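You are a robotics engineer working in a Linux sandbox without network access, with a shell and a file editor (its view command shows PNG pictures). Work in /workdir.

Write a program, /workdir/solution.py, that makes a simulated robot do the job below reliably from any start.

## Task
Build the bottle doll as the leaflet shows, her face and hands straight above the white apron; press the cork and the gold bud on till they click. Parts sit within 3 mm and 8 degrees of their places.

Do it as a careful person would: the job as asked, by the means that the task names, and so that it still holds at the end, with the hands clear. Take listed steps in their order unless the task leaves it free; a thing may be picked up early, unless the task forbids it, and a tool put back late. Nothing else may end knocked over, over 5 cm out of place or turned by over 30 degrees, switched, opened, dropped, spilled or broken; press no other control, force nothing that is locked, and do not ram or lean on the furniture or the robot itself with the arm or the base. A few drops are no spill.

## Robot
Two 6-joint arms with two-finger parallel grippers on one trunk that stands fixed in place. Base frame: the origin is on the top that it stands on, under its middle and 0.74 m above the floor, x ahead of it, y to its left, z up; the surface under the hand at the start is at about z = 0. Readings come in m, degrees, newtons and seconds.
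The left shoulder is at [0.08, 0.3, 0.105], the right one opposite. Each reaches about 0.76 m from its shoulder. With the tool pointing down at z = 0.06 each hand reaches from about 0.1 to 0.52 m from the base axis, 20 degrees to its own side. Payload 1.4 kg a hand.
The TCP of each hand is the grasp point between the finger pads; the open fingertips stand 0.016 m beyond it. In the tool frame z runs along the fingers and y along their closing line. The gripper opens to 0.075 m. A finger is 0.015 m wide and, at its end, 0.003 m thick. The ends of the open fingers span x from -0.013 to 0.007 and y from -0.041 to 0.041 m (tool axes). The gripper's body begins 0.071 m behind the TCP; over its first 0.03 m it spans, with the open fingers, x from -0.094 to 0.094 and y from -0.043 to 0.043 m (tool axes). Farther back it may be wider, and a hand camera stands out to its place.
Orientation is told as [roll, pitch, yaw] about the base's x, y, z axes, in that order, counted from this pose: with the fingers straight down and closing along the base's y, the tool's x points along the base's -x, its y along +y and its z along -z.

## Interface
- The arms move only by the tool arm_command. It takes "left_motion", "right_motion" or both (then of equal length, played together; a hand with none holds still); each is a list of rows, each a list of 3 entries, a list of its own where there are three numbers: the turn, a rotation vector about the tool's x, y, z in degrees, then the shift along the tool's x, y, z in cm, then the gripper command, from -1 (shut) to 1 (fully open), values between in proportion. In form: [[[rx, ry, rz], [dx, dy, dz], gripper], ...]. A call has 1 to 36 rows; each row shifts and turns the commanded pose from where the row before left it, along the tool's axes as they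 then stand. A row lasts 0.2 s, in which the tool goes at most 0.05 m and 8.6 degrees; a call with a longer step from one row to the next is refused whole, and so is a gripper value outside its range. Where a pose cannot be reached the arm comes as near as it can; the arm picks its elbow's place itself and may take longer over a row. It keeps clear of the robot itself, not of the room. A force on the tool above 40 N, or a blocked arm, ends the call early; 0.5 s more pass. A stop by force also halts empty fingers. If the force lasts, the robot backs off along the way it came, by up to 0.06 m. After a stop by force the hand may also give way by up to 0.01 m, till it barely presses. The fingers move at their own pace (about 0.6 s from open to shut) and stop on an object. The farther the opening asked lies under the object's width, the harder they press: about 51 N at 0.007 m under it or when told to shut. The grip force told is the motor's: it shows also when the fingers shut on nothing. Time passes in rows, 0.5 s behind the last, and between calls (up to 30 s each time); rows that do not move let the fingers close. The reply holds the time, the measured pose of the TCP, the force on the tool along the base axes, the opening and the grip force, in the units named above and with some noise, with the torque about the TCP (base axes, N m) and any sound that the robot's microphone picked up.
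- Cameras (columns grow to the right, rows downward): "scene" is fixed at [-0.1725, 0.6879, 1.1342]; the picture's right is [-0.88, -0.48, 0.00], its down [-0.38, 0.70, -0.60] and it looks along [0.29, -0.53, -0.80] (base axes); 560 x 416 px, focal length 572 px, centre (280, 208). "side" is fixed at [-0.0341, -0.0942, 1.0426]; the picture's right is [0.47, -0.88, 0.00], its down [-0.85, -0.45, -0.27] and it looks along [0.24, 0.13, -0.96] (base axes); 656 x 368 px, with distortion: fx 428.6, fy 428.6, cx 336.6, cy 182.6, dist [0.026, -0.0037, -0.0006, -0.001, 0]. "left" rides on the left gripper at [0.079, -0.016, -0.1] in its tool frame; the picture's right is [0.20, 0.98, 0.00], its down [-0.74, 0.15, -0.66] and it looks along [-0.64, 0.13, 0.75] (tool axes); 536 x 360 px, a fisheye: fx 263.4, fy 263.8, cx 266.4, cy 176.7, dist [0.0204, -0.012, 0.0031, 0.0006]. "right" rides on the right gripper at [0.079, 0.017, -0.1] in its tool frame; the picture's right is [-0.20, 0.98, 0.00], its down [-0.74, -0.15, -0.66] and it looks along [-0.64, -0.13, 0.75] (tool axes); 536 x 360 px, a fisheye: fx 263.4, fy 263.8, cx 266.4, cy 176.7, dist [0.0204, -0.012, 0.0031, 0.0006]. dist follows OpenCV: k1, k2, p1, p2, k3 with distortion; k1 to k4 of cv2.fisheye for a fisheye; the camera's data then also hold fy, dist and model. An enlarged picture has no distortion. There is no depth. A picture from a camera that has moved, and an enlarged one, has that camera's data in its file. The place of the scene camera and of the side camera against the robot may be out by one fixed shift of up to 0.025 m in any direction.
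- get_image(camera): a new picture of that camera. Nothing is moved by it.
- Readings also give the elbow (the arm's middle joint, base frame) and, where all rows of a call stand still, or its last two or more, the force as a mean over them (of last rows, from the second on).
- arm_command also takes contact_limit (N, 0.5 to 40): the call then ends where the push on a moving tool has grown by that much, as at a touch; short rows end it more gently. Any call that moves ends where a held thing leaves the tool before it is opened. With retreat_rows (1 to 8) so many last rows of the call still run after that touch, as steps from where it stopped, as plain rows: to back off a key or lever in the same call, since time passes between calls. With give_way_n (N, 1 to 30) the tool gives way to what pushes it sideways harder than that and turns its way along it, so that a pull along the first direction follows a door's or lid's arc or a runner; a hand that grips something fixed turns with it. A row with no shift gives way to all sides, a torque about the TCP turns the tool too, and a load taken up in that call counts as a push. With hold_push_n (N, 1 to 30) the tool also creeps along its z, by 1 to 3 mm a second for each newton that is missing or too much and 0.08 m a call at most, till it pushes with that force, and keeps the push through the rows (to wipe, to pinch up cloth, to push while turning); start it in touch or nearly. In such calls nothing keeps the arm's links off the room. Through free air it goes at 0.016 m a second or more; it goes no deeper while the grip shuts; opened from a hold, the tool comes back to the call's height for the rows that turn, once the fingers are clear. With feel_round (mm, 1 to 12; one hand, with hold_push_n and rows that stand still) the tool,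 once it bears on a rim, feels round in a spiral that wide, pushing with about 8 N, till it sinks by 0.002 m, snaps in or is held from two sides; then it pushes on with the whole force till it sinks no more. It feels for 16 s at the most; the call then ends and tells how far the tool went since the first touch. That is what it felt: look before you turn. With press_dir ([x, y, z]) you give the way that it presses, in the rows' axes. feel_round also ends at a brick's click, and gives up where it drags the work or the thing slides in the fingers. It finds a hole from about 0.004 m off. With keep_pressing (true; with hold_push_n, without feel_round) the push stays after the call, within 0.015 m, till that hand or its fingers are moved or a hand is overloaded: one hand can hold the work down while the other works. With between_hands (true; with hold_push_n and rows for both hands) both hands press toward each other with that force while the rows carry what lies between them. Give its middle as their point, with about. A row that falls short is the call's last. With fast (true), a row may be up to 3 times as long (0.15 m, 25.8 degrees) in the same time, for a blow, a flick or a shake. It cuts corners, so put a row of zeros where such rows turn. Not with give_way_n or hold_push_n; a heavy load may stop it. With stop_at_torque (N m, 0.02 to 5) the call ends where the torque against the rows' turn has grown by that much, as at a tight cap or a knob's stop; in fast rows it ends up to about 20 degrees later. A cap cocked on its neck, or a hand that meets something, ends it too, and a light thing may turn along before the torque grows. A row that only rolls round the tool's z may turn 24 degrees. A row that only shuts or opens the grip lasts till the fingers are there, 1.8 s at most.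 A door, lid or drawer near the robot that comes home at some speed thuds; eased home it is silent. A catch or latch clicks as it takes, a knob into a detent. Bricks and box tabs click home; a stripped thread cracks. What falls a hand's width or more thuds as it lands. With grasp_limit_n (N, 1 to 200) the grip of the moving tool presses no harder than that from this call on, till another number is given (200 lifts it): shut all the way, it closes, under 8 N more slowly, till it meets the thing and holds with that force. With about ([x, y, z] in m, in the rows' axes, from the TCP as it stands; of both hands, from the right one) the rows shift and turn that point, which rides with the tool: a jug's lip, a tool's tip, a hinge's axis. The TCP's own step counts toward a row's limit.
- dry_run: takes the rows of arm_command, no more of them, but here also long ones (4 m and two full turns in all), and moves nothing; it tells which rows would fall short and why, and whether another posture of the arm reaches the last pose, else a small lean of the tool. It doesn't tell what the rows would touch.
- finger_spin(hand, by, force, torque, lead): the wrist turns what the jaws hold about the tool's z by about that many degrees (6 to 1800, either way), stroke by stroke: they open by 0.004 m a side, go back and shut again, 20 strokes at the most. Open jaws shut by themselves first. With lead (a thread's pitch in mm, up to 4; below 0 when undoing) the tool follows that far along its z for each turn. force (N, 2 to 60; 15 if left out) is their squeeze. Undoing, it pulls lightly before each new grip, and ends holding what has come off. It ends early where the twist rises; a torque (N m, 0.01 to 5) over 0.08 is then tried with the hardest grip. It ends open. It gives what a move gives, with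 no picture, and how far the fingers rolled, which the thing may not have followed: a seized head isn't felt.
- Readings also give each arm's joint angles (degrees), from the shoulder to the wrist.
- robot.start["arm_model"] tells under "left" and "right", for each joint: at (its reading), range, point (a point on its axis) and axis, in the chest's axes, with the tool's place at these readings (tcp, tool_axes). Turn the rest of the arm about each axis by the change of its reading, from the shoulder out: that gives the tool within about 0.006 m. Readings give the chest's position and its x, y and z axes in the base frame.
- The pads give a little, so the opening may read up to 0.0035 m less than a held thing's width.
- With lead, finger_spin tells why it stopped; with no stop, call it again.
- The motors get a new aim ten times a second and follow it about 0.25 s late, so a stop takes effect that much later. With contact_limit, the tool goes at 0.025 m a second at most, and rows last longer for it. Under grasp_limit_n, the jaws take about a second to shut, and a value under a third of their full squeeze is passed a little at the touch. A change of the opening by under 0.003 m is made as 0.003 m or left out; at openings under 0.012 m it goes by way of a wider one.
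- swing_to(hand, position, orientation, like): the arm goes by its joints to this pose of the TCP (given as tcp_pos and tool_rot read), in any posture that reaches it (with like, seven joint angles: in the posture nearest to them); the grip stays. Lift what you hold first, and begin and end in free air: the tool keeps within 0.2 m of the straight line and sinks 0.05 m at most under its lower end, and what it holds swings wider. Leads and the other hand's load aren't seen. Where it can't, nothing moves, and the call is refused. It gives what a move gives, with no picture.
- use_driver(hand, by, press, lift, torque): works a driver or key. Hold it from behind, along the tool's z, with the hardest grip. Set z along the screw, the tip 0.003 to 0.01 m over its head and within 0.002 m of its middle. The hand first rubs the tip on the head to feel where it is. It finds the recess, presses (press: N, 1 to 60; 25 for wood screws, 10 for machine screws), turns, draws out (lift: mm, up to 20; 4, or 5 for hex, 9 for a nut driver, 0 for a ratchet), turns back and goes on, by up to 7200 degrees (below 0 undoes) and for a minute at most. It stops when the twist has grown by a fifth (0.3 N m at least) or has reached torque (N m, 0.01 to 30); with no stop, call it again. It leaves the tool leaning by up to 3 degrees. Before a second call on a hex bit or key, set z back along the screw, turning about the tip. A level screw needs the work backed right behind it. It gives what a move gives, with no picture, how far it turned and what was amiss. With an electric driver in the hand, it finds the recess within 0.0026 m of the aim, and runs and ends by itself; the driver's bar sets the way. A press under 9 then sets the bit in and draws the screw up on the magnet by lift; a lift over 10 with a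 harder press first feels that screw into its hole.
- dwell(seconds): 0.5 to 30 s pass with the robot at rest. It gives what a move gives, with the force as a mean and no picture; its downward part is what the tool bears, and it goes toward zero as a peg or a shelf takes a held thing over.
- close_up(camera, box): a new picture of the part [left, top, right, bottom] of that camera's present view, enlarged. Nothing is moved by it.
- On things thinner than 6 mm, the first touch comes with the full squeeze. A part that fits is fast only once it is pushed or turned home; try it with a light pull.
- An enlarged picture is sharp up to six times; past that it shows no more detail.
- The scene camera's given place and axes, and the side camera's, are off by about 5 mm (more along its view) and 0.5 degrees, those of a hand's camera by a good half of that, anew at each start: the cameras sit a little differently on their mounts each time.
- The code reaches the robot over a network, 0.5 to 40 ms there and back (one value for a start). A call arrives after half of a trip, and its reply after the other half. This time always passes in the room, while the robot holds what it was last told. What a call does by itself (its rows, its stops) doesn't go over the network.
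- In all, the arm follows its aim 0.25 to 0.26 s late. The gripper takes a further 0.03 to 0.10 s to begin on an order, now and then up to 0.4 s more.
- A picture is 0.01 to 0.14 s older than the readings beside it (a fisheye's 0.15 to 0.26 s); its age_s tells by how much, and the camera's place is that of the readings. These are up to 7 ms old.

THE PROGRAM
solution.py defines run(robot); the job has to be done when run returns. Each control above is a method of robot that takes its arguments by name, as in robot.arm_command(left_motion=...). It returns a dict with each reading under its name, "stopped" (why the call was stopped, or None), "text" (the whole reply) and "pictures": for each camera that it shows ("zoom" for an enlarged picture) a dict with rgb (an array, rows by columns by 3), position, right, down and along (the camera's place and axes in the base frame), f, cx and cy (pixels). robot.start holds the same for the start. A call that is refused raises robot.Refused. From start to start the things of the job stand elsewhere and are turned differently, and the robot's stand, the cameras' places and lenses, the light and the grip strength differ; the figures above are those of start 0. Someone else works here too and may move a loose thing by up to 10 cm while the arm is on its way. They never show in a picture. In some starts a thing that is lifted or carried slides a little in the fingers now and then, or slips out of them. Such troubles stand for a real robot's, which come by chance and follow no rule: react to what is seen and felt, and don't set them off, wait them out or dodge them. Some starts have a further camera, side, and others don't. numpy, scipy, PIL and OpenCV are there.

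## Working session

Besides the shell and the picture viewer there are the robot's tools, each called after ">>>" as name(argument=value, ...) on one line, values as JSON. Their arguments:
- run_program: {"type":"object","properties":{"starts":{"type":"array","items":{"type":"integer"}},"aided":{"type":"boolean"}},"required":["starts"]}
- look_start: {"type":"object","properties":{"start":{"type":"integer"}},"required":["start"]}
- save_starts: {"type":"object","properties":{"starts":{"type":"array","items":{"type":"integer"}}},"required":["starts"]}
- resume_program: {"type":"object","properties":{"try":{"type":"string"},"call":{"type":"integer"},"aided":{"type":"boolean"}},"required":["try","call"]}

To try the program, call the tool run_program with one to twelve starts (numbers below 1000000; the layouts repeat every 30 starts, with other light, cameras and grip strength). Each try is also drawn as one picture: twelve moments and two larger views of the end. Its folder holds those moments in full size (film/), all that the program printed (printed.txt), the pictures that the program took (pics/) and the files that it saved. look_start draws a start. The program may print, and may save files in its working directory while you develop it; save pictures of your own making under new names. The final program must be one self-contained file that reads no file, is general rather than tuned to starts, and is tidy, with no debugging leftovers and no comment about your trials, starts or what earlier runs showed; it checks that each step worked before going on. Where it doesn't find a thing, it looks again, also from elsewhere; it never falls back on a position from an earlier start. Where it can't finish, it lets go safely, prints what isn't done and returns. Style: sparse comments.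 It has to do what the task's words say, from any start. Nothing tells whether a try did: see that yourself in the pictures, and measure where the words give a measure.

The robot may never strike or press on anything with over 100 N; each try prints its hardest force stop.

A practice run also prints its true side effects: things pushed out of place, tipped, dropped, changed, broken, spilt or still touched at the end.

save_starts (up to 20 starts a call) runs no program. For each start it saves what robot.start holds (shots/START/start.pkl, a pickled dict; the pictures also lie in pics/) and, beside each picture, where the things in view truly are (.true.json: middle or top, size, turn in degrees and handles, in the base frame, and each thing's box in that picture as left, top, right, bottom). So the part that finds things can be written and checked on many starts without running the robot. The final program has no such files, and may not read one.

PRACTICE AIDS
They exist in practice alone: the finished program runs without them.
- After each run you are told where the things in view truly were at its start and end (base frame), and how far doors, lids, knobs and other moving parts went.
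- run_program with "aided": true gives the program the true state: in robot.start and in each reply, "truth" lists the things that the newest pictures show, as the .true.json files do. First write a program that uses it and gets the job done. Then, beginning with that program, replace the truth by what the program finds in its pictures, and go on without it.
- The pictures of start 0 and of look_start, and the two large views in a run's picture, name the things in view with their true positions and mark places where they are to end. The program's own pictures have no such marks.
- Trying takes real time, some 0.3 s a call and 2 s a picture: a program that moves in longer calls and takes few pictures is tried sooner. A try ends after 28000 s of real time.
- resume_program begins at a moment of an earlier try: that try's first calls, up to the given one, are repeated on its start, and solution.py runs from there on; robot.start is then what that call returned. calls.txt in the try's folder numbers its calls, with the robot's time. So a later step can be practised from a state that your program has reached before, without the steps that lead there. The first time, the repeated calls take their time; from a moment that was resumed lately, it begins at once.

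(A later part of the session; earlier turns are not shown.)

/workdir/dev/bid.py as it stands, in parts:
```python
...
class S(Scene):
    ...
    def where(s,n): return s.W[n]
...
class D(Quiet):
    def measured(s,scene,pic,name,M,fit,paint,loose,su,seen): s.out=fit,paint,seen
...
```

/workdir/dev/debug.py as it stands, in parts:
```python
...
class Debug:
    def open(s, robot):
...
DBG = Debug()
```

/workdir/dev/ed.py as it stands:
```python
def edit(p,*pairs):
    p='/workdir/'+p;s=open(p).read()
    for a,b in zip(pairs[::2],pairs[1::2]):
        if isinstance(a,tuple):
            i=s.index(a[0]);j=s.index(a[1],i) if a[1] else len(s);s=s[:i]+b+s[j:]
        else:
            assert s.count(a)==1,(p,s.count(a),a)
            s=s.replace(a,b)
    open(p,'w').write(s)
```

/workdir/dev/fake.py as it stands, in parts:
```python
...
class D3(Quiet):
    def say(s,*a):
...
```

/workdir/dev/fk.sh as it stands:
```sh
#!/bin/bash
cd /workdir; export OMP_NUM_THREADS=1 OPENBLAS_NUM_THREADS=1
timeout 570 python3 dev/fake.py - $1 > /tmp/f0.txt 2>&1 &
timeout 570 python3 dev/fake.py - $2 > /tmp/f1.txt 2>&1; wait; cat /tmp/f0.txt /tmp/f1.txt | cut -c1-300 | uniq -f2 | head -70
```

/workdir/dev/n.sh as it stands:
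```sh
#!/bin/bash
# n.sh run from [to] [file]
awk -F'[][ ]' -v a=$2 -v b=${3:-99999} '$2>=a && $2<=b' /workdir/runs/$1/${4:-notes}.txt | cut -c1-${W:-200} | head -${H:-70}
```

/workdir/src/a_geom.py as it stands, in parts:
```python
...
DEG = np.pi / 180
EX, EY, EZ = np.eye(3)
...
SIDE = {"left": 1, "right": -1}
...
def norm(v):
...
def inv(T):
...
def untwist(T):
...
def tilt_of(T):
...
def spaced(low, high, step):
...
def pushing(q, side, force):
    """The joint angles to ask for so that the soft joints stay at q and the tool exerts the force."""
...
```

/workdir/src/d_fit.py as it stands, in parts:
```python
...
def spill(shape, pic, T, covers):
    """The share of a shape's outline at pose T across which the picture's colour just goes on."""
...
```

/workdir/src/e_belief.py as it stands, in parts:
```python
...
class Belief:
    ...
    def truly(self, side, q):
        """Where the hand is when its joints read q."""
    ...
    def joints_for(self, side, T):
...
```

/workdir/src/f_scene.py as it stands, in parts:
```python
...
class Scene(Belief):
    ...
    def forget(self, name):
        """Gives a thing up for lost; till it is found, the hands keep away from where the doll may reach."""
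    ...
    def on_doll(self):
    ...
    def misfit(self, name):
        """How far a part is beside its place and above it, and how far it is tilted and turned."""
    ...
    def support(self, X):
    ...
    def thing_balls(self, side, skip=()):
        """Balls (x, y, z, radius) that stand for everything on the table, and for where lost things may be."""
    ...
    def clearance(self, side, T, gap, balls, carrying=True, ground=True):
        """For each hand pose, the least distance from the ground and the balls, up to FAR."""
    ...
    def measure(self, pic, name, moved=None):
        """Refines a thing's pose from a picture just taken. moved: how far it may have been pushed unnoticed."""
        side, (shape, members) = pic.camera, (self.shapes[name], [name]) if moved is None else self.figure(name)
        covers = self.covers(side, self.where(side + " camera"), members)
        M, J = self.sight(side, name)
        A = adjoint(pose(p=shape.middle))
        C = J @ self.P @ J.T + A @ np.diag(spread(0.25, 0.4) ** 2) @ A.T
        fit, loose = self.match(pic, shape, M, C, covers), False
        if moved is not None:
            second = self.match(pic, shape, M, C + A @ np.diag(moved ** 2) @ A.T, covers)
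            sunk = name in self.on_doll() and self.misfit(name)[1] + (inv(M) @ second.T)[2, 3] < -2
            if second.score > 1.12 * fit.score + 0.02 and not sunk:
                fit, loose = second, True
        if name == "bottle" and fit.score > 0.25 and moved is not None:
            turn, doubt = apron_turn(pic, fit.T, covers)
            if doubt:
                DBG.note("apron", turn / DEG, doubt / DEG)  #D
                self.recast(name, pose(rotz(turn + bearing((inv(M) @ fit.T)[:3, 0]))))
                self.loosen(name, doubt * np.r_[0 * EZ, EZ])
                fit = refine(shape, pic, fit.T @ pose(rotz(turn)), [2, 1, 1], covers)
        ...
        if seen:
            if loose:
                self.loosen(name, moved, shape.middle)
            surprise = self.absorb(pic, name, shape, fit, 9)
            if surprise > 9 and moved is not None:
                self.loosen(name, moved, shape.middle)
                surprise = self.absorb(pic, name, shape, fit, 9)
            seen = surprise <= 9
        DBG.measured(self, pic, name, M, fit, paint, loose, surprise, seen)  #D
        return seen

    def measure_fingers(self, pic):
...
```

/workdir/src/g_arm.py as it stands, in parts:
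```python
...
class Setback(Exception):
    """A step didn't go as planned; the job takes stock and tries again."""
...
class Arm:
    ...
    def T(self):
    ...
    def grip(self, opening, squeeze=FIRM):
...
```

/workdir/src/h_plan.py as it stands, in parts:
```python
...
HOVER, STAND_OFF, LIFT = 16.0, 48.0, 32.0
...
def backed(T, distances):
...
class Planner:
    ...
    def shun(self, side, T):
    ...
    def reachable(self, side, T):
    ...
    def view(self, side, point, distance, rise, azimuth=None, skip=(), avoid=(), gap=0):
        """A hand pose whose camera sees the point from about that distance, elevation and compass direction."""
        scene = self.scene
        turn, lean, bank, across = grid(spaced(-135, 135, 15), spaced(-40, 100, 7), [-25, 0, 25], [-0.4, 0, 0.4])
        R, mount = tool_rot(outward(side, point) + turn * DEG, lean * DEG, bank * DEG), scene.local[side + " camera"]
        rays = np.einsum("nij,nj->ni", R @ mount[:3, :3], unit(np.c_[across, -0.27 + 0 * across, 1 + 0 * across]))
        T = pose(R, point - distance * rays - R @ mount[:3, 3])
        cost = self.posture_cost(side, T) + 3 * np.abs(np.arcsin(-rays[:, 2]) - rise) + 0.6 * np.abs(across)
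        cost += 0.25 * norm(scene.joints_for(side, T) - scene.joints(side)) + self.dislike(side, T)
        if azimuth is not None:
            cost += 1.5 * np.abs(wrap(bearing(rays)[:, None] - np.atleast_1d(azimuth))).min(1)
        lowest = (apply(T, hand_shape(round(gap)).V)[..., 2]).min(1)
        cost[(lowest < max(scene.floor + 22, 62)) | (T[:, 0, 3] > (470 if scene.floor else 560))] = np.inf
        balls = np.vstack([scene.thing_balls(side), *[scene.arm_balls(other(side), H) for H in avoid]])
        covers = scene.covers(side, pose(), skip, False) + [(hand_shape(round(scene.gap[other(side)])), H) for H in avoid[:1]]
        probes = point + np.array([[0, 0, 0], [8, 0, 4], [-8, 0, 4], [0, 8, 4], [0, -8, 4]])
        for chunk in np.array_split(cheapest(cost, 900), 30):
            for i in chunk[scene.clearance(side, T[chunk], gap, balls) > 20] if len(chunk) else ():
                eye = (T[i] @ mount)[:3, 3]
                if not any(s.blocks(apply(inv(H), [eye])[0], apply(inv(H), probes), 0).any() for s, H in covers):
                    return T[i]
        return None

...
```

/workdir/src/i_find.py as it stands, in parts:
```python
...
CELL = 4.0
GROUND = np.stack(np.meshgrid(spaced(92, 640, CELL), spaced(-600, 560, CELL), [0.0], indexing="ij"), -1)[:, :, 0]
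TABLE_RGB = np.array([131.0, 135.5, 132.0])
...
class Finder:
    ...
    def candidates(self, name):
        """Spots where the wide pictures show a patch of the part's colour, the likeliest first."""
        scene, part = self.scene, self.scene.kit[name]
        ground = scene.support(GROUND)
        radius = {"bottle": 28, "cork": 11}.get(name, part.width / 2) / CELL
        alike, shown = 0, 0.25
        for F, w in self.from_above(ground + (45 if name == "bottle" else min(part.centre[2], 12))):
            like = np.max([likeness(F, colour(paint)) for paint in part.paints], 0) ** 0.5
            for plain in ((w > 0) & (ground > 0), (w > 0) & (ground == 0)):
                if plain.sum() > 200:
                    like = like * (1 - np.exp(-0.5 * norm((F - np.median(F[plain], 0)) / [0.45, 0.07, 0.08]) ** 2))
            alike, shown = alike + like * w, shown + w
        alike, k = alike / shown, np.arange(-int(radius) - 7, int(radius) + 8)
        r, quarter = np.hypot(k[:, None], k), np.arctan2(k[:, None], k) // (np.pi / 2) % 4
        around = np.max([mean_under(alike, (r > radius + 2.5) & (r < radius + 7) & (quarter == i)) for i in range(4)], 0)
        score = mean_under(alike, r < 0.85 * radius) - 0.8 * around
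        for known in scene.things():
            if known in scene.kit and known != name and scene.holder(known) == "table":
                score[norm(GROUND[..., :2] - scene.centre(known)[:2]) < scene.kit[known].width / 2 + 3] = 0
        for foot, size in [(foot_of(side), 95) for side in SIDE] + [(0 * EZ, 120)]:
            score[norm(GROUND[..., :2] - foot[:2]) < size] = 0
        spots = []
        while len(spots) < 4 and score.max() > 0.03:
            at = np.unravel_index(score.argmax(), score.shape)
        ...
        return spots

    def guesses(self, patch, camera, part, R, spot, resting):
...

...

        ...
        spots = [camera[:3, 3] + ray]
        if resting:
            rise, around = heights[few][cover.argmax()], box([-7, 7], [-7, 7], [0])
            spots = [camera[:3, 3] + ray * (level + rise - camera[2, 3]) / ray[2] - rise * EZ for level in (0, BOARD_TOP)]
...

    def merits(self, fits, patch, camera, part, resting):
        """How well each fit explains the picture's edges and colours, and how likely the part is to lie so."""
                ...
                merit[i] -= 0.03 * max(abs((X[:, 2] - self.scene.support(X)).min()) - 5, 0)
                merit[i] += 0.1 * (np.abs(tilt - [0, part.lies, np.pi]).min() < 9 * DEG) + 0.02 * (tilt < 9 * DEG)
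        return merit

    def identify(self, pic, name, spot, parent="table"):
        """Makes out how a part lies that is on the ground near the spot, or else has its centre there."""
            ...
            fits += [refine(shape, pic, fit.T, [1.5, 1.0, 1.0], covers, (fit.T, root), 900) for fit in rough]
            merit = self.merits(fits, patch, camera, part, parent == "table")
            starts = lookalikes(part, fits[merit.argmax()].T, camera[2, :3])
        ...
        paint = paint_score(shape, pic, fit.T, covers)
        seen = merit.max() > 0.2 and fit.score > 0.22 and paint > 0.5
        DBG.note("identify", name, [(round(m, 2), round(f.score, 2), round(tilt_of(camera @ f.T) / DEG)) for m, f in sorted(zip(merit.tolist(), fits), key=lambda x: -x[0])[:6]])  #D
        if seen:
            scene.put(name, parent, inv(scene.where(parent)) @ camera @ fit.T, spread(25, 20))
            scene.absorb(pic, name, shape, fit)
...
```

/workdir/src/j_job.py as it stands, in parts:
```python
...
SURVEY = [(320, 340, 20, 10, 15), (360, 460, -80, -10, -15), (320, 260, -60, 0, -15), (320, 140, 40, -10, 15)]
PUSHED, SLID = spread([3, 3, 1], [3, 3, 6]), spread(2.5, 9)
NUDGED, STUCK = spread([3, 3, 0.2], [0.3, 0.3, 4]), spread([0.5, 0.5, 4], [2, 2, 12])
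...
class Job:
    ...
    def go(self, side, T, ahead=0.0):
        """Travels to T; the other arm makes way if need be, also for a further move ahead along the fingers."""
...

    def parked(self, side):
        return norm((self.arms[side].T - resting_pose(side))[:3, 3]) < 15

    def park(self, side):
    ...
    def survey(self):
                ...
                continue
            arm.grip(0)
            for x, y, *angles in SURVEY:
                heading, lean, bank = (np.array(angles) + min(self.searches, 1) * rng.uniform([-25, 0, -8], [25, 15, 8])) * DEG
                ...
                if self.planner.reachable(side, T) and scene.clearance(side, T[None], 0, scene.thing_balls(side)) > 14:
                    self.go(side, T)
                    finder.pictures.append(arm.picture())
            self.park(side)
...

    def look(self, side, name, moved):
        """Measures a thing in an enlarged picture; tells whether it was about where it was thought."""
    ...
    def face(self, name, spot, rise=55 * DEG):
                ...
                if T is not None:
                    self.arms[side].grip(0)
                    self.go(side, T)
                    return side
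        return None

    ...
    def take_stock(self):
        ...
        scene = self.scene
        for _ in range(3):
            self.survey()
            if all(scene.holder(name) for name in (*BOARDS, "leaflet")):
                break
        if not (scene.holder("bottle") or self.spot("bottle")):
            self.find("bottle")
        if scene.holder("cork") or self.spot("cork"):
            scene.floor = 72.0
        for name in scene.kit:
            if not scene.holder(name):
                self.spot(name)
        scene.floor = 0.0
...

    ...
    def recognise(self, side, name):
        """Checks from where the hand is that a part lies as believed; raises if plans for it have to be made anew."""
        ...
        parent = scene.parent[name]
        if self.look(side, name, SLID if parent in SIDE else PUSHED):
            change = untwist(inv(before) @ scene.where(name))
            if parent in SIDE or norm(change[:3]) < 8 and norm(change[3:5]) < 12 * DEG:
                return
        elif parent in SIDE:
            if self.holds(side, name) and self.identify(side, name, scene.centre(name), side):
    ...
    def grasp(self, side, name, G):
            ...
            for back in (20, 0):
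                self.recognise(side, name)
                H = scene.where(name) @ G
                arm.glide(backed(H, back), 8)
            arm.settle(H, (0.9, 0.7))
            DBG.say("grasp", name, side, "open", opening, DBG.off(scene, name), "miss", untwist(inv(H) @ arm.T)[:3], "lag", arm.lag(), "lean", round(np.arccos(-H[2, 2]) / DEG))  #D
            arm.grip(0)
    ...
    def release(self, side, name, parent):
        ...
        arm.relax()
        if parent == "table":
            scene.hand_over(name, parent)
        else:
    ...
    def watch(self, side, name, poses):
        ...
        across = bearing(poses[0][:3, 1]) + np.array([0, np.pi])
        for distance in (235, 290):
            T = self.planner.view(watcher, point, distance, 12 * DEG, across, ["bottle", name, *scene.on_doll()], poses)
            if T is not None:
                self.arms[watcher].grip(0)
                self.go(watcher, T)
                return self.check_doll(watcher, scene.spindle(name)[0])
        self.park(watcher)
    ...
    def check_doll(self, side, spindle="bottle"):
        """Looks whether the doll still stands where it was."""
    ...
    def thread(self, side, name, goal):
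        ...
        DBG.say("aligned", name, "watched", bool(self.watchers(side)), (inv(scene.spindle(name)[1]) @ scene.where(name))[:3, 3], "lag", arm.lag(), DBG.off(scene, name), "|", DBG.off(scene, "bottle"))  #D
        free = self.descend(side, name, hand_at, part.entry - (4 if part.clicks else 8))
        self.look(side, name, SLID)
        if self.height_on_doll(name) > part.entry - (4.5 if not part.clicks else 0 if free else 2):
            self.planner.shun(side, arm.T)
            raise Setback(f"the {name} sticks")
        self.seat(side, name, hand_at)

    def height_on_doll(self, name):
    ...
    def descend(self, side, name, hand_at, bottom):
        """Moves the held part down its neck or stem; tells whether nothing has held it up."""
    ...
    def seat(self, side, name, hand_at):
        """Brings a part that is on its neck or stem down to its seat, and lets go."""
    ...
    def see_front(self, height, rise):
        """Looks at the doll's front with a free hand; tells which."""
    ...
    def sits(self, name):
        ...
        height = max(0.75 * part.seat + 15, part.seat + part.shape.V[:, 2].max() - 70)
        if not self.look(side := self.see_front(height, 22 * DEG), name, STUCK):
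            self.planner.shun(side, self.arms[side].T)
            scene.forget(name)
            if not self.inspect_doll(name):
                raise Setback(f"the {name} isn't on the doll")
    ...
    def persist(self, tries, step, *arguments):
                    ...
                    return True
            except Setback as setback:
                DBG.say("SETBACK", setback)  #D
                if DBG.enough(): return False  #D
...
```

```bash
cd /workdir; grep -n "bud" runs/015_start87/notes.txt | cut -c1-230 | head -40; echo; grep -n "bud" runs/015_start66/notes.txt | cut -c1-230 | head -20
```

```text
9:[52 122s c56] found bud off[-1.1 -2.   0. ] tilt 0.0/0
85:[530 783s c159] plan bud right 3.0
86:[536 795s c160] grasp bud right open 39 off[2.6 0.  0. ] tilt 0.0/0 miss [-0.4 -0.1  0.3] lag [-0.6 -0.1 -0.2] lean 52
88:[540 800s c161] held bud [-0.  -0.1 -0.9 -0.3  0.1  0.5] off[ 3.4 -0.1  0.2] tilt 0.1/0
89:[553 816s c163] aligned bud watched True [  0.4  -0.2 242.1] lag [ 1.2 -1.4  2.4] off[3.1 0.  0.3] tilt 0.4/1 | off[3.1 0.7 0.1] tilt 0.3/0 dyaw 0.7
91:[562 826s c164] seated bud [ 1.3 -1.1  1.1 -0. ] True off[ 2.8  0.  -1.5] tilt 0.8/0 | off[3.1 0.7 0.1] tilt 0.3/0 dyaw 0.7
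93:[583 848s c172] sits bud [ 4.  -1.5 25.   0. ] off[ 8.7  4.2 -2.8] tilt 24.7/0 | off[2.8 0.7 0.1] tilt 0.3/0 dyaw 0.1
94:[588 864s c177] SETBACK the bud isn't as it was
95:[596 873s c182] sits bud [0.9 0.1 2.3 0. ] off[ 2.5  0.9 -0.3] tilt 2.0/0 | off[3.3 1.  0.1] tilt 0.3/0 dyaw -0.0
96:[596 873s c182] DONE bud
101:[612 890s c193] sits bud [ 3.5 -1.2 24.7  0. ] off[ 8.3  4.2 -2.5] tilt 24.3/0 | off[3.3 1.  0.1] tilt 0.4/0 dyaw -0.1
102:[617 908s c199] SETBACK the bud isn't as it was
103:[653 980s c224] sits bud [ 0.4  0.5 25.2  0. ] off[ 4.7  2.9 -0.9] tilt 24.8/0 | off[3.4 0.9 0.1] tilt 0.4/0 dyaw -0.1
104:[653 980s c224] DONE bud

9:[52 122s c54] found bud off[-3.7  7.1 -3.3] tilt 88.5/0
87:[516 770s c168] plan bud right 3.3
88:[523 786s c169] grasp bud right open 31 off[-2.1  3.7 -2.9] tilt 85.5/0 miss [ 3.  -3.3 -1.3] lag [-6.3 -2.3 -5.3] lean 33
90:[527 790s c170] held bud [-2.7  1.7  5.3 -0.8  4.9  1.3] off[-2.6  0.6 -6.5] tilt 91.5/1
91:[541 805s c176] SETBACK the bud isn't as it was
92:[555 832s c179] set down bud off[1.3 0.2 0. ] tilt 0.0/0
93:[555 832s c179] plan bud right 3.13
94:[564 847s c180] grasp bud right open 39 off[1.3 0.7 0. ] tilt 0.0/0 miss [-0.1 -0.6  0.7] lag [-3.2 -2.6  0.4] lean 45
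96:[568 852s c181] held bud [-0.5  0.1 -0.7  0.3 -0.3 -0.5] off[1.1 0.7 0.5] tilt 0.7/1
97:[580 869s c185] aligned bud watched True [  0.2  -0.3 241.2] lag [-3.   0.2  3. ] off[1.9 0.9 0.4] tilt 0.9/1 | off[ 2.3  1.6 -0.1] tilt 0.4/0 dyaw -0.7
99:[590 881s c185] seated bud [ 4.4 -1.6  2.3  0. ] True off[ 2.1 -0.7 -2.2] tilt 2.0/2 | off[ 2.3  1.6 -0.1] tilt 0.4/0 dyaw -0.7
103:[620 914s c194] sits bud [2.5 0.1 1.2 0. ] off[ 0.9  1.3 -0.4] tilt 0.9/1 | off[ 2.   1.6 -0.1] tilt 0.3/0 dyaw -0.2
104:[632 938s c202] grasp bud left open 39 off[ 1.   1.3 -0.5] tilt 1.1/1 miss [0.2 0.2 0.4] lag [-2.9 -0.7  2.3] lean 37
106:[634 939s c203] seated bud [ 3.4  0.8 20.9  0. ] True off[ 4.3 -2.5 -0.5] tilt 20.9/1 | off[ 2.   1.5 -0.1] tilt 0.3/0 dyaw -1.2
109:[657 966s c209] sits bud [ 1.5  0.3  0.9 -0. ] off[ 0.9  0.2 -0.3] tilt 0.8/1 | off[ 2.4  1.9 -0.1] tilt 0.4/0 dyaw -0.6
110:[657 966s c209] DONE bud
115:[673 981s c220] sits bud [ 2.2  0.   0.5 -0. ] off[ 1.4  0.9 -0.5] tilt 0.5/1 | off[ 2.2  1.8 -0.1] tilt 0.4/0 dyaw -0.6
116:[673 981s c220] DONE bud
```

```bash
cd /workdir; grep -h "lower\|press\|aligned" runs/015_start77/fine.txt | cut -c1-150 | tail -42
```

```text
[387 586s c130] lower 173.4 -1.6 [-0.3  0.2] lag [-0.5  0.9  1.2] [-0.1, 0.0, 1.8] 27.3
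[388 587s c130] lower 171.3 0.6 [-0.1 -0. ] lag [-1.1  1.2  0.8] [1.5, 0.7, 0.7] 27.3
[424 636s c139] aligned large pot watched True [  0.4  -0.1 240.8] lag [0.1 1.2 3.3] off[ 0.5  1.1 -1.1] tilt 1.1/1 | off[ 1.5  1.7 -0.1] tilt 0.3/0 d
[425 637s c139] lower 238.0 1.5 [-0.  -0.2] lag [0.2 1.1 2. ] [-0.6, 1.3, 0.9] 40.9
[426 638s c139] lower 235.0 -1.2 [0.1 0.8] lag [-0.4  1.7  3.4] [0.5, 1.3, 0.9] 40.9
[427 639s c139] lower 232.0 0.9 [0.5 0.8] lag [-0.3  2.5  2.8] [1.5, 1.8, 2.3] 40.9
[428 640s c139] lower 231.5 1.3 [-0.1  0.8] lag [-0.1  2.5  1.7] [1.4, 0.3, 0.4] 40.9
[431 644s c139] lower 222.7 -1.6 [-0.6  0.3] lag [-0.5  1.7  3.6] [0.6, 1.8, 0.5] 41.5
[432 645s c139] lower 212.7 1.2 [0.3 0.3] lag [-0.5  2.2  2.7] [1.0, 1.6, 0.6] 41.5
[433 647s c139] lower 202.7 0.5 [0.1 0.1] lag [-0.5  2.3  2.4] [0.6, -0.1, 0.3] 41.5
[434 649s c139] lower 192.7 0.2 [ 0.1 -0.1] lag [-0.3  2.2  2.4] [-0.2, -2.0, -2.0] 41.5
[435 650s c139] lower 188.7 0.4 [ 0.1 -0.2] lag [-1.   2.7  2.2] [-0.2, 1.3, 0.5] 41.5
[436 651s c139] lower 184.7 -0.9 [ 0.1 -0.1] lag [-0.6  2.4  3.3] [0.5, 0.2, 0.2] 41.5
[437 652s c139] lower 180.7 0.6 [ 0.3 -0.5] lag [-0.5  2.6  2.9] [-0.1, 1.1, 0.9] 41.5
[438 653s c139] lower 179.3 0.7 [ 0.2 -0.4] lag [-0.3  2.6  2.5] [0.9, 2.2, 1.2] 41.5
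[478 710s c151] aligned small pot watched True [  0.1  -0.1 242.4] lag [0.2 1.1 3.3] off[-0.7  0.6 -0.5] tilt 0.8/1 | off[ 0.3  1.6 -0.1] tilt 0.4/0 d
[479 711s c151] lower 239.6 2.6 [-0.2  0.7] lag [0.9 0.7 0.9] [0.1, 0.7, -3.3] 30.700000000000003
[480 712s c151] lower 236.6 2.2 [-0.6 -0.2] lag [-0.3  0.7 -1.1] [-0.2, -0.5, 0.6] 30.700000000000003
[481 714s c152] lower 233.6 3.3 [-0.5  0.5] lag [-0.4  0.6 -4.1] [-0.7, 0.0, 1.3] 30.700000000000003
[482 715s c152] lower 231.5 4.8 [-0.   0.3] lag [-0.6  0.9 -8.5] [0.0, 0.6, 1.2] 30.700000000000003
[500 735s c156] aligned small pot watched True [  0.1   0.  240.7] lag [-1.   0.7  3.1] off[ 0.4  0.3 -0.2] tilt 1.2/1 | off[ 0.2  1.3 -0.1] tilt 0.3/
[501 736s c156] lower 237.9 3.4 [ 0.4 -0. ] lag [-0.7  1.1 -0.2] [1.0, 0.3, 0.4] 30.700000000000003
[502 737s c156] lower 234.9 2.2 [ 0.2 -0.6] lag [-0.7  1.3 -2.2] [-0.7, -1.0, 0.8] 30.700000000000003
[503 738s c156] lower 231.9 4.7 [-0.4 -0.6] lag [-0.6  0.7 -6.7] [-0.4, -0.6, 0.8] 30.700000000000003
[520 758s c161] aligned small pot watched True [  0.   -0.5 240.5] lag [-0.4  0.6  1.7] off[-0.5  1.2 -0.4] tilt 1.1/1 | off[ 0.5  1.4 -0.1] tilt 0.3/
[521 760s c161] lower 237.7 2.5 [-0.3  0.4] lag [-0.8  0.7 -0.6] [-0.5, -0.4, 0.9] 30.700000000000003
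[522 761s c161] lower 234.7 2.4 [0.2 1.2] lag [-0.8  1.4 -2.8] [-1.1, -0.1, -2.0] 30.700000000000003
[523 762s c161] lower 231.7 -2.3 [-0.3  0.3] lag [-1.5  1.4 -0.4] [-1.6, -1.5, -1.2] 30.700000000000003
[524 764s c161] lower 231.5 -1.8 [-0.1  0.5] lag [-0.8  0.9  1.6] [0.8, -0.3, -0.9] 30.700000000000003
[527 767s c162] lower 217.9 4.2 [0.2 0.4] lag [-0.9  0.9 -0.8] [0.9, -0.6, 1.5] 31.3
[528 769s c162] lower 213.9 2.1 [-0.  -0.5] lag [-1.1  0.9 -2.6] [0.2, -0.7, 1.7] 31.3
[529 770s c162] lower 209.9 -1.9 [ 0.7 -0.8] lag [-0.9  1.3 -0.6] [-0.7, -0.1, 0.6] 31.3
[530 771s c162] lower 207.3 0.5 [ 0.2 -1. ] lag [-0.3  0.8 -1. ] [-0.2, -0.2, -0.1] 31.3
[568 824s c172] aligned bud watched True [  0.1  -0.2 241.8] lag [ 0.2 -1.1  0.6] off[ 0.1  1.7 -0.3] tilt 1.3/1 | off[ 0.3  2.3 -0.1] tilt 0.4/0 dyaw
[569 825s c172] lower 238.9 -0.3 [ 0.1 -0.3] lag [-1.1 -0.4  1.1] [-0.1, 1.7, 0.9] 15.7
[570 826s c172] lower 235.9 0.1 [0.5 0.2] lag [-0.8  0.1  1.1] [0.3, 1.3, 1.7] 15.7
[571 827s c172] lower 235.5 0.2 [0.5 0.6] lag [-0.7  0.9  1. ] [-2.1, -4.8, -5.2] 15.7
[573 829s c172] press 1.5 [0.9 1.1 1.9 0. ] lag [0.5 0.5 4.1] [-0.5, 1.8, 0.2] False 15.7
[574 830s c172] press 3.0 [0.9 0.3 1.7 0. ] lag [-0.1  0.   0.8] [1.2, 0.7, 4.3] False 15.7
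[575 831s c172] press 6.0 [ 1.  -0.5  1.9  0. ] lag [0.5 0.3 0.8] [0.7, 1.1, 8.0] False 15.7
[576 833s c172] press 9.0 [ 1.9 -1.5  1.9  0. ] lag [0.8 0.3 1. ] [0.9, 0.3, 8.4] False 15.7
[577 834s c172] press 12.0 [ 2.5 -3.4  2.1  0. ] lag [0.5 0.1 1.9] [-1.1, 0.8, 12.8] True 15.7
```

```bash
cd /workdir; W=210 H=40 dev/n.sh 015_start87 572 590 fine; cat dev/lib.py | head -60
```

```text
[573 838s c166]    see p154 l cork sc 0.44 n 246 pt 0.79 su 0.5 d 0.7 0.6 off[1.6 0.  0.4] tilt 0.3/0
[574 838s c166]    see p155 l bud sc 0.29 n 154 pt 0.63 su 0.5 d 0.9 0.4 off[ 1.6  0.2 -0.3] tilt 0.3/0
[577 844s c168]    see p156 r bottle sc 0.49 n 172 pt 0.82 su 1.9 d 0.7 1.7 off[2.8 0.4 0.1] tilt 0.3/0 dyaw 0.1
[578 844s c168]    see p157 r cork sc 0.47 n 194 pt 0.85 su 0.6 d 0.3 0.2 off[1.6 0.1 0.4] tilt 0.1/0
[579 844s c169]    see p158 r bud sc 0.31 n 28 pt 0.61 su -1.0 UNSEEN d 0.1 0.0 off[ 1.6  0.2 -0.3] tilt 0.2/0
[581 848s c170]    see p159 r bottle sc 0.42 n 187 pt 0.80 su 1.2 d 1.2 0.5 off[2.8 0.6 0.1] tilt 0.3/0 dyaw 0.1
[582 848s c170]    see p160 r cork sc 0.44 n 257 pt 0.75 su 0.8 d 0.7 0.1 off[1.5 0.3 0.4] tilt 0.1/0
[583 848s c172] identify bud [(0.57, 0.47, 25), (0.53, 0.49, 25), (0.48, 0.53, 1), (0.47, 0.53, 0), (0.47, 0.53, 0), (0.47, 0.53, 1)]
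[583 848s c172]    see p161 r bud sc 0.47 n 139 pt 0.73 su -2.0 d 0.0 0.0 off[ 8.7  4.2 -2.8] tilt 24.7/0
[583 848s c172] sits bud [ 4.  -1.5 25.   0. ] off[ 8.7  4.2 -2.8] tilt 24.7/0 | off[2.8 0.7 0.1] tilt 0.3/0 dyaw 0.1
[587 862s c177]    see p162 l bud sc 0.33 n 136 pt 0.62 LOOSE su 7.1 d 3.8 24.3 off[ 3.2  0.3 -0. ] tilt 3.4/0
[588 864s c177] SETBACK the bud isn't as it was
[590 867s c179]    see p163 r bottle sc 0.46 n 272 pt 0.82 su 1.3 d 0.7 0.6 off[2.8 0.7 0.1] tilt 0.3/0 dyaw 0.1
import pickle,time,sys,glob,os,json
for f in sorted(glob.glob('/workdir/src/*.py')): exec(compile(open(f).read(),f,'exec'))
exec(open('/workdir/dev/debug.py').read())
np.set_printoptions(precision=2,suppress=True,linewidth=200)
_s=open('/workdir/dev/models.py').read();exec(_s[_s.index('def overlay'):])
class Quiet:
    def __getattr__(s,n): return lambda *a,**k: ''
DBG=Quiet()
def rgb_of(f): return cv2.imread(f)[...,::-1].copy()
class Run:
    def __init__(s,d):
        s.dir=d;L=pickle.load(open(d+'/log.pkl','rb'));s.calls,s.meas=L['calls'],L['meas']
        s.files=sorted(f for f in glob.glob(d+'/pics/*.png') if not os.path.basename(f).startswith('000_'))
        s.files.sort(key=lambda f:int(os.path.basename(f).split('_')[0]))
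        s.piccalls=[i for i,c in enumerate(s.calls) if c[0] in('get_image','close_up')]
        s.start=s.calls[0][2]
        for k,p in s.start['pictures'].items():
            if os.path.exists(f'{d}/pics/000_{k}.png'): p['rgb']=rgb_of(f'{d}/pics/000_{k}.png')
    def data(s,n):
        c=s.calls[s.piccalls[n-1]];d=dict(list(c[2]['pictures'].values())[0]);d['rgb']=rgb_of(s.files[n-1]);return d,c[1]['camera']
    def pic(s,n): return Picture(*s.data(n))
    def reply(s,n):
        return next(c[2] for c in s.calls[s.piccalls[n-1]::-1] if 'left_tcp_pos' in c[2])
    def truth(s,n=None):
        out={}
        for c in s.calls[:1 if n is None else s.piccalls[n-1]+1]: out.update({TRUE[t['name']]:t for t in c[2].get('truth',[]) if t['name'] in TRUE})
        return out
def scatter(panels,cols,size=(260,200)):
    ims=[]
    for title,x,y,lim in panels:
        im=np.full((size[1],size[0],3),255,np.uint8);x0,x1,y0,y1=lim
        P=lambda a,b:(int((a-x0)/(x1-x0)*size[0]),int((y1-b)/(y1-y0)*size[1]))
        cv2.line(im,P(x0,0),P(x1,0),(190,)*3);cv2.line(im,P(0,y0),P(0,y1),(190,)*3);cv2.rectangle(im,(0,0),size,(0,0,0))
        for a,b in zip(x,y): cv2.circle(im,P(a,np.clip(b,y0,y1)),2,(200,0,0),-1)
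        cv2.putText(im,title,(4,14),0,.45,(0,0,0));ims.append(im)
    cv2.imwrite('/tmp/a.png',np.vstack([np.hstack(ims[i:i+cols]) for i in range(0,len(ims),cols)]))
```

```bash
cd /workdir; C=4 S=380 python3 dev/show.py 015_start87 156 158 161 161r; W=210 H=40 dev/n.sh 015_start66 630 636 fine
```

```text
[632 938s c202] grasp bud left open 39 off[ 1.   1.3 -0.5] tilt 1.1/1 miss [0.2 0.2 0.4] lag [-2.9 -0.7  2.3] lean 37
[633 939s c202] gap 15.8
[634 939s c203]    see p180 l bud sc 0.31 n 64 pt 0.66 LOOSE su 3.0 d 2.9 20.6 off[ 4.3 -2.5 -0.5] tilt 20.9/1
[634 939s c203] seated bud [ 3.4  0.8 20.9  0. ] True off[ 4.3 -2.5 -0.5] tilt 20.9/1 | off[ 2.   1.5 -0.1] tilt 0.3/0 dyaw -1.2
```

View /tmp/a.png

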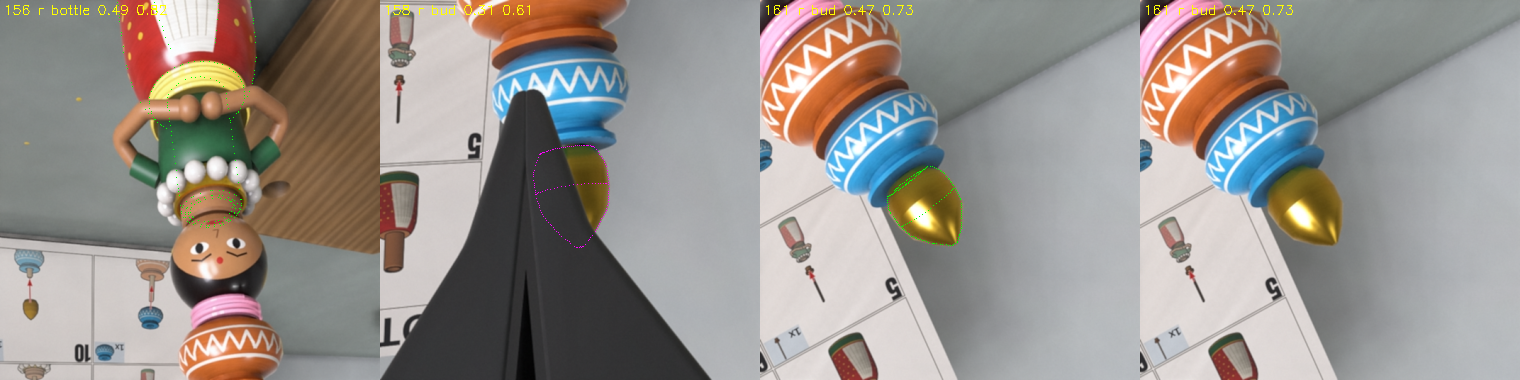

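```bash
cd /workdir; cat > /tmp/e1.py <<'EOF'
exec(open('/workdir/dev/ed.py').read())
edit('src/i_find.py',
"spaced(-600, 560, CELL)", "spaced(-600, 600, CELL)",
"""        spots = []
        while len(spots) < 4 and score.max() > 0.03:""",
"""        score[np.abs(GROUND[..., 1]) > 564] = 0
        spots = []
        while len(spots) < 4 and score.max() > 0.03:""",
"def merits(self, fits, patch, camera, part, resting):", "def merits(self, fits, patch, camera, part, parent):",
"""            if resting:
                merit[i] -= 0.03""", """            if parent == "table":
                merit[i] -= 0.03""",
""" + 0.02 * (tilt < 9 * DEG)
        return merit""", """ + 0.02 * (tilt < 9 * DEG)
            elif parent not in SIDE:
                merit[i] -= max(np.sin(tilt) - 0.1, 0)
        return merit""",
'self.merits(fits, patch, camera, part, parent == "table")', "self.merits(fits, patch, camera, part, parent)",
"""and paint > 0.5
""", """and paint > 0.5
        if parent == "table" and part.paints[0] in ("yellow", "gold"):
            seen &= spill(shape, pic, fit.T, covers) < 0.27
""")
edit('src/f_scene.py',
'''"""Refines a thing's pose from a picture just taken. moved: how far it may have been pushed unnoticed."""''',
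'''"""Refines a thing's pose from a picture just taken; tells whether it is seen, None if its place is hidden.

        moved: how far it may have been pushed unnoticed.
        """''',
"""            sunk = name in self.on_doll() and self.misfit(name)[1] + (inv(M) @ second.T)[2, 3] < -2
            if second.score > 1.12 * fit.score + 0.02 and not sunk:""",
"""            change = inv(M) @ second.T
            impossible = name in self.on_doll() and (self.misfit(name)[1] + change[2, 3] < -2 or tilt_of(self.where(name) @ change) > 12 * DEG)
            if second.score > 1.12 * fit.score + 0.02 and not impossible:""",
"""        DBG.measured(self, pic, name, M, fit, paint, loose, surprise, seen)  #D
        return seen
""", """        DBG.measured(self, pic, name, M, fit, paint, loose, surprise, seen)  #D
        return seen if fit.count >= 30 else None
""")
edit('src/h_plan.py',
"""[0, 8, 4], [0, -8, 4]])
""", """[0, 8, 4], [0, -8, 4]])
        probes[:, 2] = np.maximum(probes[:, 2], scene.support(probes) + 2)
""")
edit('src/j_job.py',
"""    def parked(self, side):""", """    def go_shut(self, side, T):
        \"\"\"Travels to T with the fingers shut, as they then hide least.\"\"\"
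        scene, arm = self.scene, self.arms[side]
        if arm.opening and scene.clearance(side, arm.T[None], 0, scene.thing_balls(side), ground=False) < 4:
            self.park(side)
        arm.grip(0)
        self.go(side, T)

    def parked(self, side):""",
"""            arm.grip(0)
            for x, y, *angles in SURVEY:""", """            for x, y, *angles in SURVEY:""",
"""                    self.go(side, T)
                    finder.pictures""", """                    self.go_shut(side, T)
                    finder.pictures""",
"""                    self.arms[side].grip(0)
                    self.go(side, T)
                    return side""", """                    self.go_shut(side, T)
                    return side""",
"""                self.arms[watcher].grip(0)
                self.go(watcher, T)
""", """                self.go_shut(watcher, T)
""",
"""        self.arms[side].grip(0)
        self.go(side, T)
        self.check_doll(side)""", """        self.go_shut(side, T)
        self.check_doll(side)""",
"""        if self.look(side, name, SLID if parent in SIDE else PUSHED):
            change = untwist(inv(before) @ scene.where(name))
            if parent in SIDE or norm(change[:3]) < 8 and norm(change[3:5]) < 12 * DEG:
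                return
""", """        seen = self.look(side, name, STUCK if name == self.threaded else SLID if parent in SIDE else PUSHED)
        if seen or seen is None and parent not in SIDE:
            change = untwist(inv(before) @ scene.where(name))
            if parent in SIDE or norm(change[:3]) < 8 and norm(change[3:5]) < 12 * DEG and abs(change[5]) < 20 * DEG:
                return
""",
"""                self.recognise(side, name)
                H = scene.where(name) @ G
                arm.glide""", """                self.recognise(side, name)
                if not self.planner.reachable(side, backed(scene.where(name) @ G, np.array([0, STAND_OFF]))):
                    raise Setback(f"the {name} is out of reach this way")
                H = scene.where(name) @ G
                arm.glide""",
"""        for distance in (235, 290):
""", """        if part.clicks:
            poses = [*poses, *scene.truly(side, pushing(scene.joints_for(side, poses[-2]), side, np.outer([-15, -30], EZ)))]
        for distance in (235, 290):
""",
"""        free = self.descend(side, name, hand_at, part.entry - (4 if part.clicks else 8))
        self.look(side, name, SLID)
        if self.height_on_doll(name) > part.entry - (4.5 if not part.clicks else 0 if free else 2):
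            self.planner.shun(side, arm.T)
            raise Setback(f"the {name} sticks")
        self.seat(side, name, hand_at)
""", """        for _ in range(3):
            free = self.descend(side, name, hand_at, part.entry - (4 if part.clicks else 8))
            self.look(side, name, SLID)
            depth = part.entry - self.height_on_doll(name)
            if depth > (4.5 if not part.clicks else 0 if free else 2):
                return self.seat(side, name, hand_at)
            if depth < 2:
                break
        self.planner.shun(side, arm.T)
        raise Setback(f"the {name} sticks")
""",
"""        if not self.look(side := self.see_front(height, 22 * DEG), name, STUCK):
            self.planner.shun(side, self.arms[side].T)
            scene.forget(name)
""", """        side = self.see_front(height, 22 * DEG)
        seen = self.look(side, name, STUCK)
        if not seen:
            self.planner.shun(side, self.arms[side].T)
            if seen is None:
                raise Setback(f"the {name} is hidden")
            scene.forget(name)
""",
)
EOF
python3 /tmp/e1.py; grep -n "class Fit" -A10 src/d_fit.py; sed -n 60,96p src/d_fit.py
```

```text
68:class Fit:
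69-    """A pose T in the camera frame; the picture asks for a twist d about it with root @ d = rest."""
70-
71-    def __init__(self, T, root=None, rest=None, score=0.0, count=0):
72-        self.T, self.root, self.rest, self.score, self.count = T, root, rest, score, count
73-        self.points, self.length = None, 0.0
74-
75-
76-def refine(shape, pic, T, reaches, covers=(), prior=None, most=400):
77-    """Pulls the shape's edges onto the picture's. prior is a pose with the root of its information."""
78-    fit = Fit(T)
    beyond = np.where(known, np.maximum(likeness(F[:, 5:-1], outer[:, None]), likeness(F[:, 6:], outer[:, None])), 1)
    weight = contrast ** 2 / (contrast ** 2 + 0.12 ** 2) * (0.08 + 0.92 * np.sqrt(inside)) * (0.08 + 0.92 * np.sqrt(beyond))
    wrong_way = (inner != outer)[:, None] & (inner != ANY)[:, None]
    wrong_way = wrong_way & (likeness(F[:, 5:-1], inner[:, None]) > 1.5 * inside + 0.05)
    weight *= (peak >= before) & (peak > after) & pic.holds(uv[:, 3:-3], 2)
    return (k[3:-3] + shift) * step[:, None], weight * np.where(wrong_way, 0.3, 1), 1 / scale


class Fit:
    """A pose T in the camera frame; the picture asks for a twist d about it with root @ d = rest."""

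    def __init__(self, T, root=None, rest=None, score=0.0, count=0):
        self.T, self.root, self.rest, self.score, self.count = T, root, rest, score, count
        self.points, self.length = None, 0.0


def refine(shape, pic, T, reaches, covers=(), prior=None, most=400):
    """Pulls the shape's edges onto the picture's. prior is a pose with the root of its information."""
    fit = Fit(T)
    for reach in reaches:
        X, m, inner, outer = shape.outline(inv(T)[:3, 3], most)
        seen = in_view(pic, apply(T, X), covers)
        if seen.sum() < 12:
            return Fit(T)
        X, m, inner, outer = X[seen], m[seen], inner[seen], outer[seen]
        offset, weight, pixel = edge_candidates(pic, apply(T, X), m @ T[:3, :3].T, inner, outer, reach)
        J, rows = np.c_[m, np.cross(X, m)], np.arange(len(X))
        floor = 0.06 + 0.5 * pixel + 0.002 * shape.radius
        H0, g0 = np.diag([1e-3] * 3 + [4.0] * 3), np.zeros(6)
        if prior is not None:
            H0, g0 = H0 + prior[1].T @ prior[1], prior[1].T @ prior[1] @ untwist(inv(T) @ prior[0])
        d = np.zeros(6)
        for width in reach * np.array([0.7, 0.5, 0.35, 0.25, 0.18, 0.12]):
            sigma = np.maximum(width, floor)
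            miss = offset - (J @ d)[:, None]
            match = weight * np.exp(-0.5 * (miss / sigma[:, None]) ** 2)
            best = match.argmax(1)
```

```bash
cd /workdir; cat dev/spill.py | head -30; (timeout 500 python3 dev/spill.py 2>&1 | tail -30 | cut -c1-220)
```

```text
exec(open('/workdir/dev/lib.py').read())
kit=make_kit();from collections import defaultdict
shapes={n:p.shape for n,p in kit.items()};shapes.update({BOARDS[0]:BOARD,BOARDS[1]:BOARD,'leaflet':LEAFLET})
res=defaultdict(list)
for d in sorted(glob.glob('runs/01[3-5]*')):
    if not os.path.exists(d+'/log.pkl'): continue
    r=Run(d)
    for m in r.meas:
        n,t=m['name'],m['truth']
        if n not in kit or not np.array_equal(m['M'],m['T']) or not m['seen']: continue
        pic=r.pic(m['pic']);pic.gain=m['gain']
        cov=[(shapes[k],P) if k not in SIDE else (hand_shape(round(m['gap'][k]),k!=m['side']),P) for k,P in m['poses'].items() if k!=n]
        s=spill(shapes[n],pic,m['T'],cov)
        ok=t is not None and norm(apply(m['camera']@m['T'],[BBOX[n]])[0]-1000*np.array(t['centre']))<20
        res[n,ok].append((round(s,2),d[5:],m['pic']))
for k in sorted(res): print(k,len(res[k]),'median',np.median([x[0] for x in res[k]]),sorted(res[k])[::-1][:3] if k[1] else res[k])
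('bodice', np.True_) 33 median 0.06 [(np.float64(0.33), '014_start71', 41), (np.float64(0.17), '014_start70', 16), (np.float64(0.16), '015_start66', 42)]
('bottle', np.True_) 36 median 0.025 [(np.float64(0.21), '014_start76', 85), (np.float64(0.19), '014_start70', 13), (np.float64(0.18), '015_start88', 13)]
('bud', np.True_) 39 median 0.0 [(np.float64(0.04), '015_start66', 199), (np.float64(0.0), '015_start88', 23), (np.float64(0.0), '015_start87', 194)]
('cork', np.False_) 2 median 0.34 [(np.float64(0.55), '014_start60', 96), (np.float64(0.13), '014_start60', 98)]
('cork', np.True_) 1 median 0.36 [(np.float64(0.36), '014_start60', 100)]
('head', np.True_) 27 median 0.16 [(np.float64(0.41), '015_start66', 18), (np.float64(0.35), '015_start67', 18), (np.float64(0.3), '015_start87', 18)]
('large pot', np.True_) 27 median 0.0 [(np.float64(0.07), '014_start71', 20), (np.float64(0.05), '014_start76', 20), (np.float64(0.05), '014_start70', 20)]
('necklace', np.True_) 28 median 0.0 [(np.float64(0.07), '014_start63', 17), (np.float64(0.04), '014_start84', 17), (np.float64(0.03), '015_start87', 17)]
('pad', np.True_) 29 median 0.0 [(np.float64(0.06), '015_start64', 120), (np.float64(0.05), '015_start87', 19), (np.float64(0.05), '015_start72', 21)]
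('sash', np.False_) 4 median 0.34 [(np.float64(0.36), '015_start65', 15), (np.float64(0.34), '015_start65', 30), (np.float64(0.31), '015_start65', 41), (np.float64(0.34), '015_start72', 39)]
('sash', np.True_) 29 median 0.0 [(np.float64(0.22), '014_start62', 29), (np.float64(0.04), '014_start71', 15), (np.float64(0.03), '015_start65', 52)]
('small pot', np.True_) 28 median 0.0 [(np.float64(0.1), '014_start62', 136), (np.float64(0.06), '015_start72', 23), (np.float64(0.05), '015_start77', 21)]
```

```bash
cd /workdir; python3 - <<'EOF'
exec(open('/workdir/dev/ed.py').read())
edit('src/i_find.py','part.paints[0] in ("yellow", "gold"):','{"yellow", "gold"} & set(part.paints):')
EOF
python3 dev/build.py dev; dev/fk.sh 7,14,21 22,23,25
```

```text
2693 lines
7 58s 566s 361 [310.3   0.3] t0, sd, sash 1.05, bodic 1.22, neckl 1.43, cork 1.84, lean30 dq7, head 1.27, pad 1.03, large 1.89, small 1.03, bud 3.11, lean38 dq12
14 45s 579s 366 [300.2  10.2] t0, sd, sash 1.06, bodic 1.29, neckl 1.44, cork 1.83, lean30 dq7, head 0.84, pad 1.45, large 0.73, small 1.02, bud 2.92, lean53 dq10
21 47s 587s 375 [300.  60.] t0, sd, sash 1.05, bodic 1.19, neckl 1.44, cork 1.8, lean22 dq5, head 1.06, pad 1.53, large 1.4, small 1.07, bud 3.12, lean53 dq10
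/workdir/src/j_job.py:224: RuntimeWarning: invalid value encountered in arccos
  DBG.say("grasp", name, side, "open", opening, DBG.off(scene, name), "miss", untwist(inv(H) @ arm.T)[:3], "lag", arm.lag(), "lean", round(np.arccos(-H[2, 2]) / DEG))  #D
Traceback (most recent call last):
  File "/workdir/dev/fake.py", line 73, in <module>
    try: j.build();j.withdraw()
  File "/workdir/src/j_job.py", line 609, in build
    if not self.persist(24, self.step, name):
           ~~~~~~~~~~~~^^^^^^^^^^^^^^^^^^^^^
  File "/workdir/src/j_job.py", line 597, in persist
    if step(*arguments):
  File "/workdir/src/j_job.py", line 577, in step
    return self.place_bottle() if name == "bottle" else self.place(name)
                                                        ~~~~~~~~~~^^^^^^
  File "/workdir/src/j_job.py", line 545, in place
    self.pick(side, name, move[1])
    ~~~~~~~~~^^^^^^^^^^^^^^^^^^^^^
  File "/workdir/src/j_job.py", line 240, in pick
    self.grasp(side, name, G)
    ~~~~~~~~~~^^^^^^^^^^^^^^^
  File "/workdir/src/j_job.py", line 224, in grasp
    DBG.say("grasp", name, side, "open", opening, DBG.off(scene, name), "miss", untwist(inv(H) @ arm.T)[:3], "lag", arm.lag(), "lean", round(np.arccos(-H[2, 2]) / DEG))  #D
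                                                                                                                                       ~~~~~^^^^^^^^^^^^^^^^^^^^^^^^^^^
ValueError: cannot convert float NaN to integer
```

```bash
cd /workdir; grep -n "arccos\|arcsin" src/*.py | cut -c1-170; python3 - <<'EOF'
exec(open('/workdir/dev/ed.py').read())
edit('src/j_job.py','round(np.arccos(-H[2, 2]) / DEG))','round(180 - tilt_of(H) / DEG))',
'''            except Setback as setback:
                DBG.say("SETBACK", setback)  #D''','''            except (Setback, ValueError) as setback:
                DBG.say("SETBACK", setback if isinstance(setback, Setback) else "CRASH " + __import__("traceback").format_exc())  #D''')
EOF
python3 dev/build.py dev; dev/fk.sh 22,23,26 25,29,19
```

```text
src/a_geom.py:90:    return np.arccos(np.clip(T[..., 2, 2], -1, 1))
src/a_geom.py:160:    bend = np.arccos(np.clip(cos, -1, 1))
src/a_geom.py:163:    e = np.arcsin(np.clip(np.sum(z * np.cross(EZ, out), -1), -1, 1))
src/c_parts.py:46:    skull = [(19.4 * np.cos(t), 18 + 20 * np.sin(t), "black") for t in np.linspace(-1, 1, 25) * np.arcsin(0.9)]
src/h_plan.py:79:        cost = self.posture_cost(side, T) + 3 * np.abs(np.arcsin(-rays[:, 2]) - rise) + 0.6 * np.abs(across)
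src/h_plan.py:231:            tilt = np.arccos(np.clip(np.abs(tilted[..., 2]) if part.flips else tilted[..., 2], -1, 1))
src/j_job.py:224:            DBG.say("grasp", name, side, "open", opening, DBG.off(scene, name), "miss", untwist(inv(H) @ arm.T)[:3], "lag", arm.lag(), "lean", round(np.a
2693 lines
22 72s 646s 405 [300.  20.] t0, sd, sash 1.06, bodic 1.17, neckl 1.43, cork 1.82, lean30 dq7, head None, t0, sd, head 0.78, pad 1.54, large 0.89, small 1.06, bud 3.02, lean45 dq12
23 57s 582s 367 [310.3  -0.3] t0, sd, sash 1.15, bodic 1.24, neckl 1.44, cork 1.84, lean30 dq7, head 1.51, pad 1.5, large 1.03, small 1.19, bud 3.01, lean45 dq12
26 51s 562s 358 [329. -18.] sash 1.06, bodic 1.16, neckl 1.43, cork 1.87, lean30 dq7, head 1.31, pad 1.07, large 1.24, small 1.04, bud 3.19, lean38 dq11
25 61s 612s 391 [310.3   0.3] t0, sd, sash 1.05, bodic 1.17, neckl 1.43, cork 1.84, lean30 dq7, head None, t82, sd, head 0.73, pad 1.47, large 0.87, small 1.08, bud 2.97, lean53 dq10
29 60s 565s 367 [300.  10.] t0, sd, sash 1.1, bodic 1.21, neckl 1.44, cork 1.83, lean30 dq7, head 1.27, pad 1.76, large 0.74, small 1.01, bud 3.02, lean45 dq12
19 57s 566s 363 [310.3   0.2] t0, sd, sash 1.05, bodic 1.21, neckl 1.43, cork 1.83, lean30 dq7, head 1.13, pad 1.08, large 0.78, small 1.3, bud 3.08, lean45 dq12
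```

```bash
cd /workdir; rm -rf /tmp/src_bak16; cp -r src /tmp/src_bak16; python3 -c "import ast;ast.parse(open('solution.py').read())"
```

```text
(no output)
```

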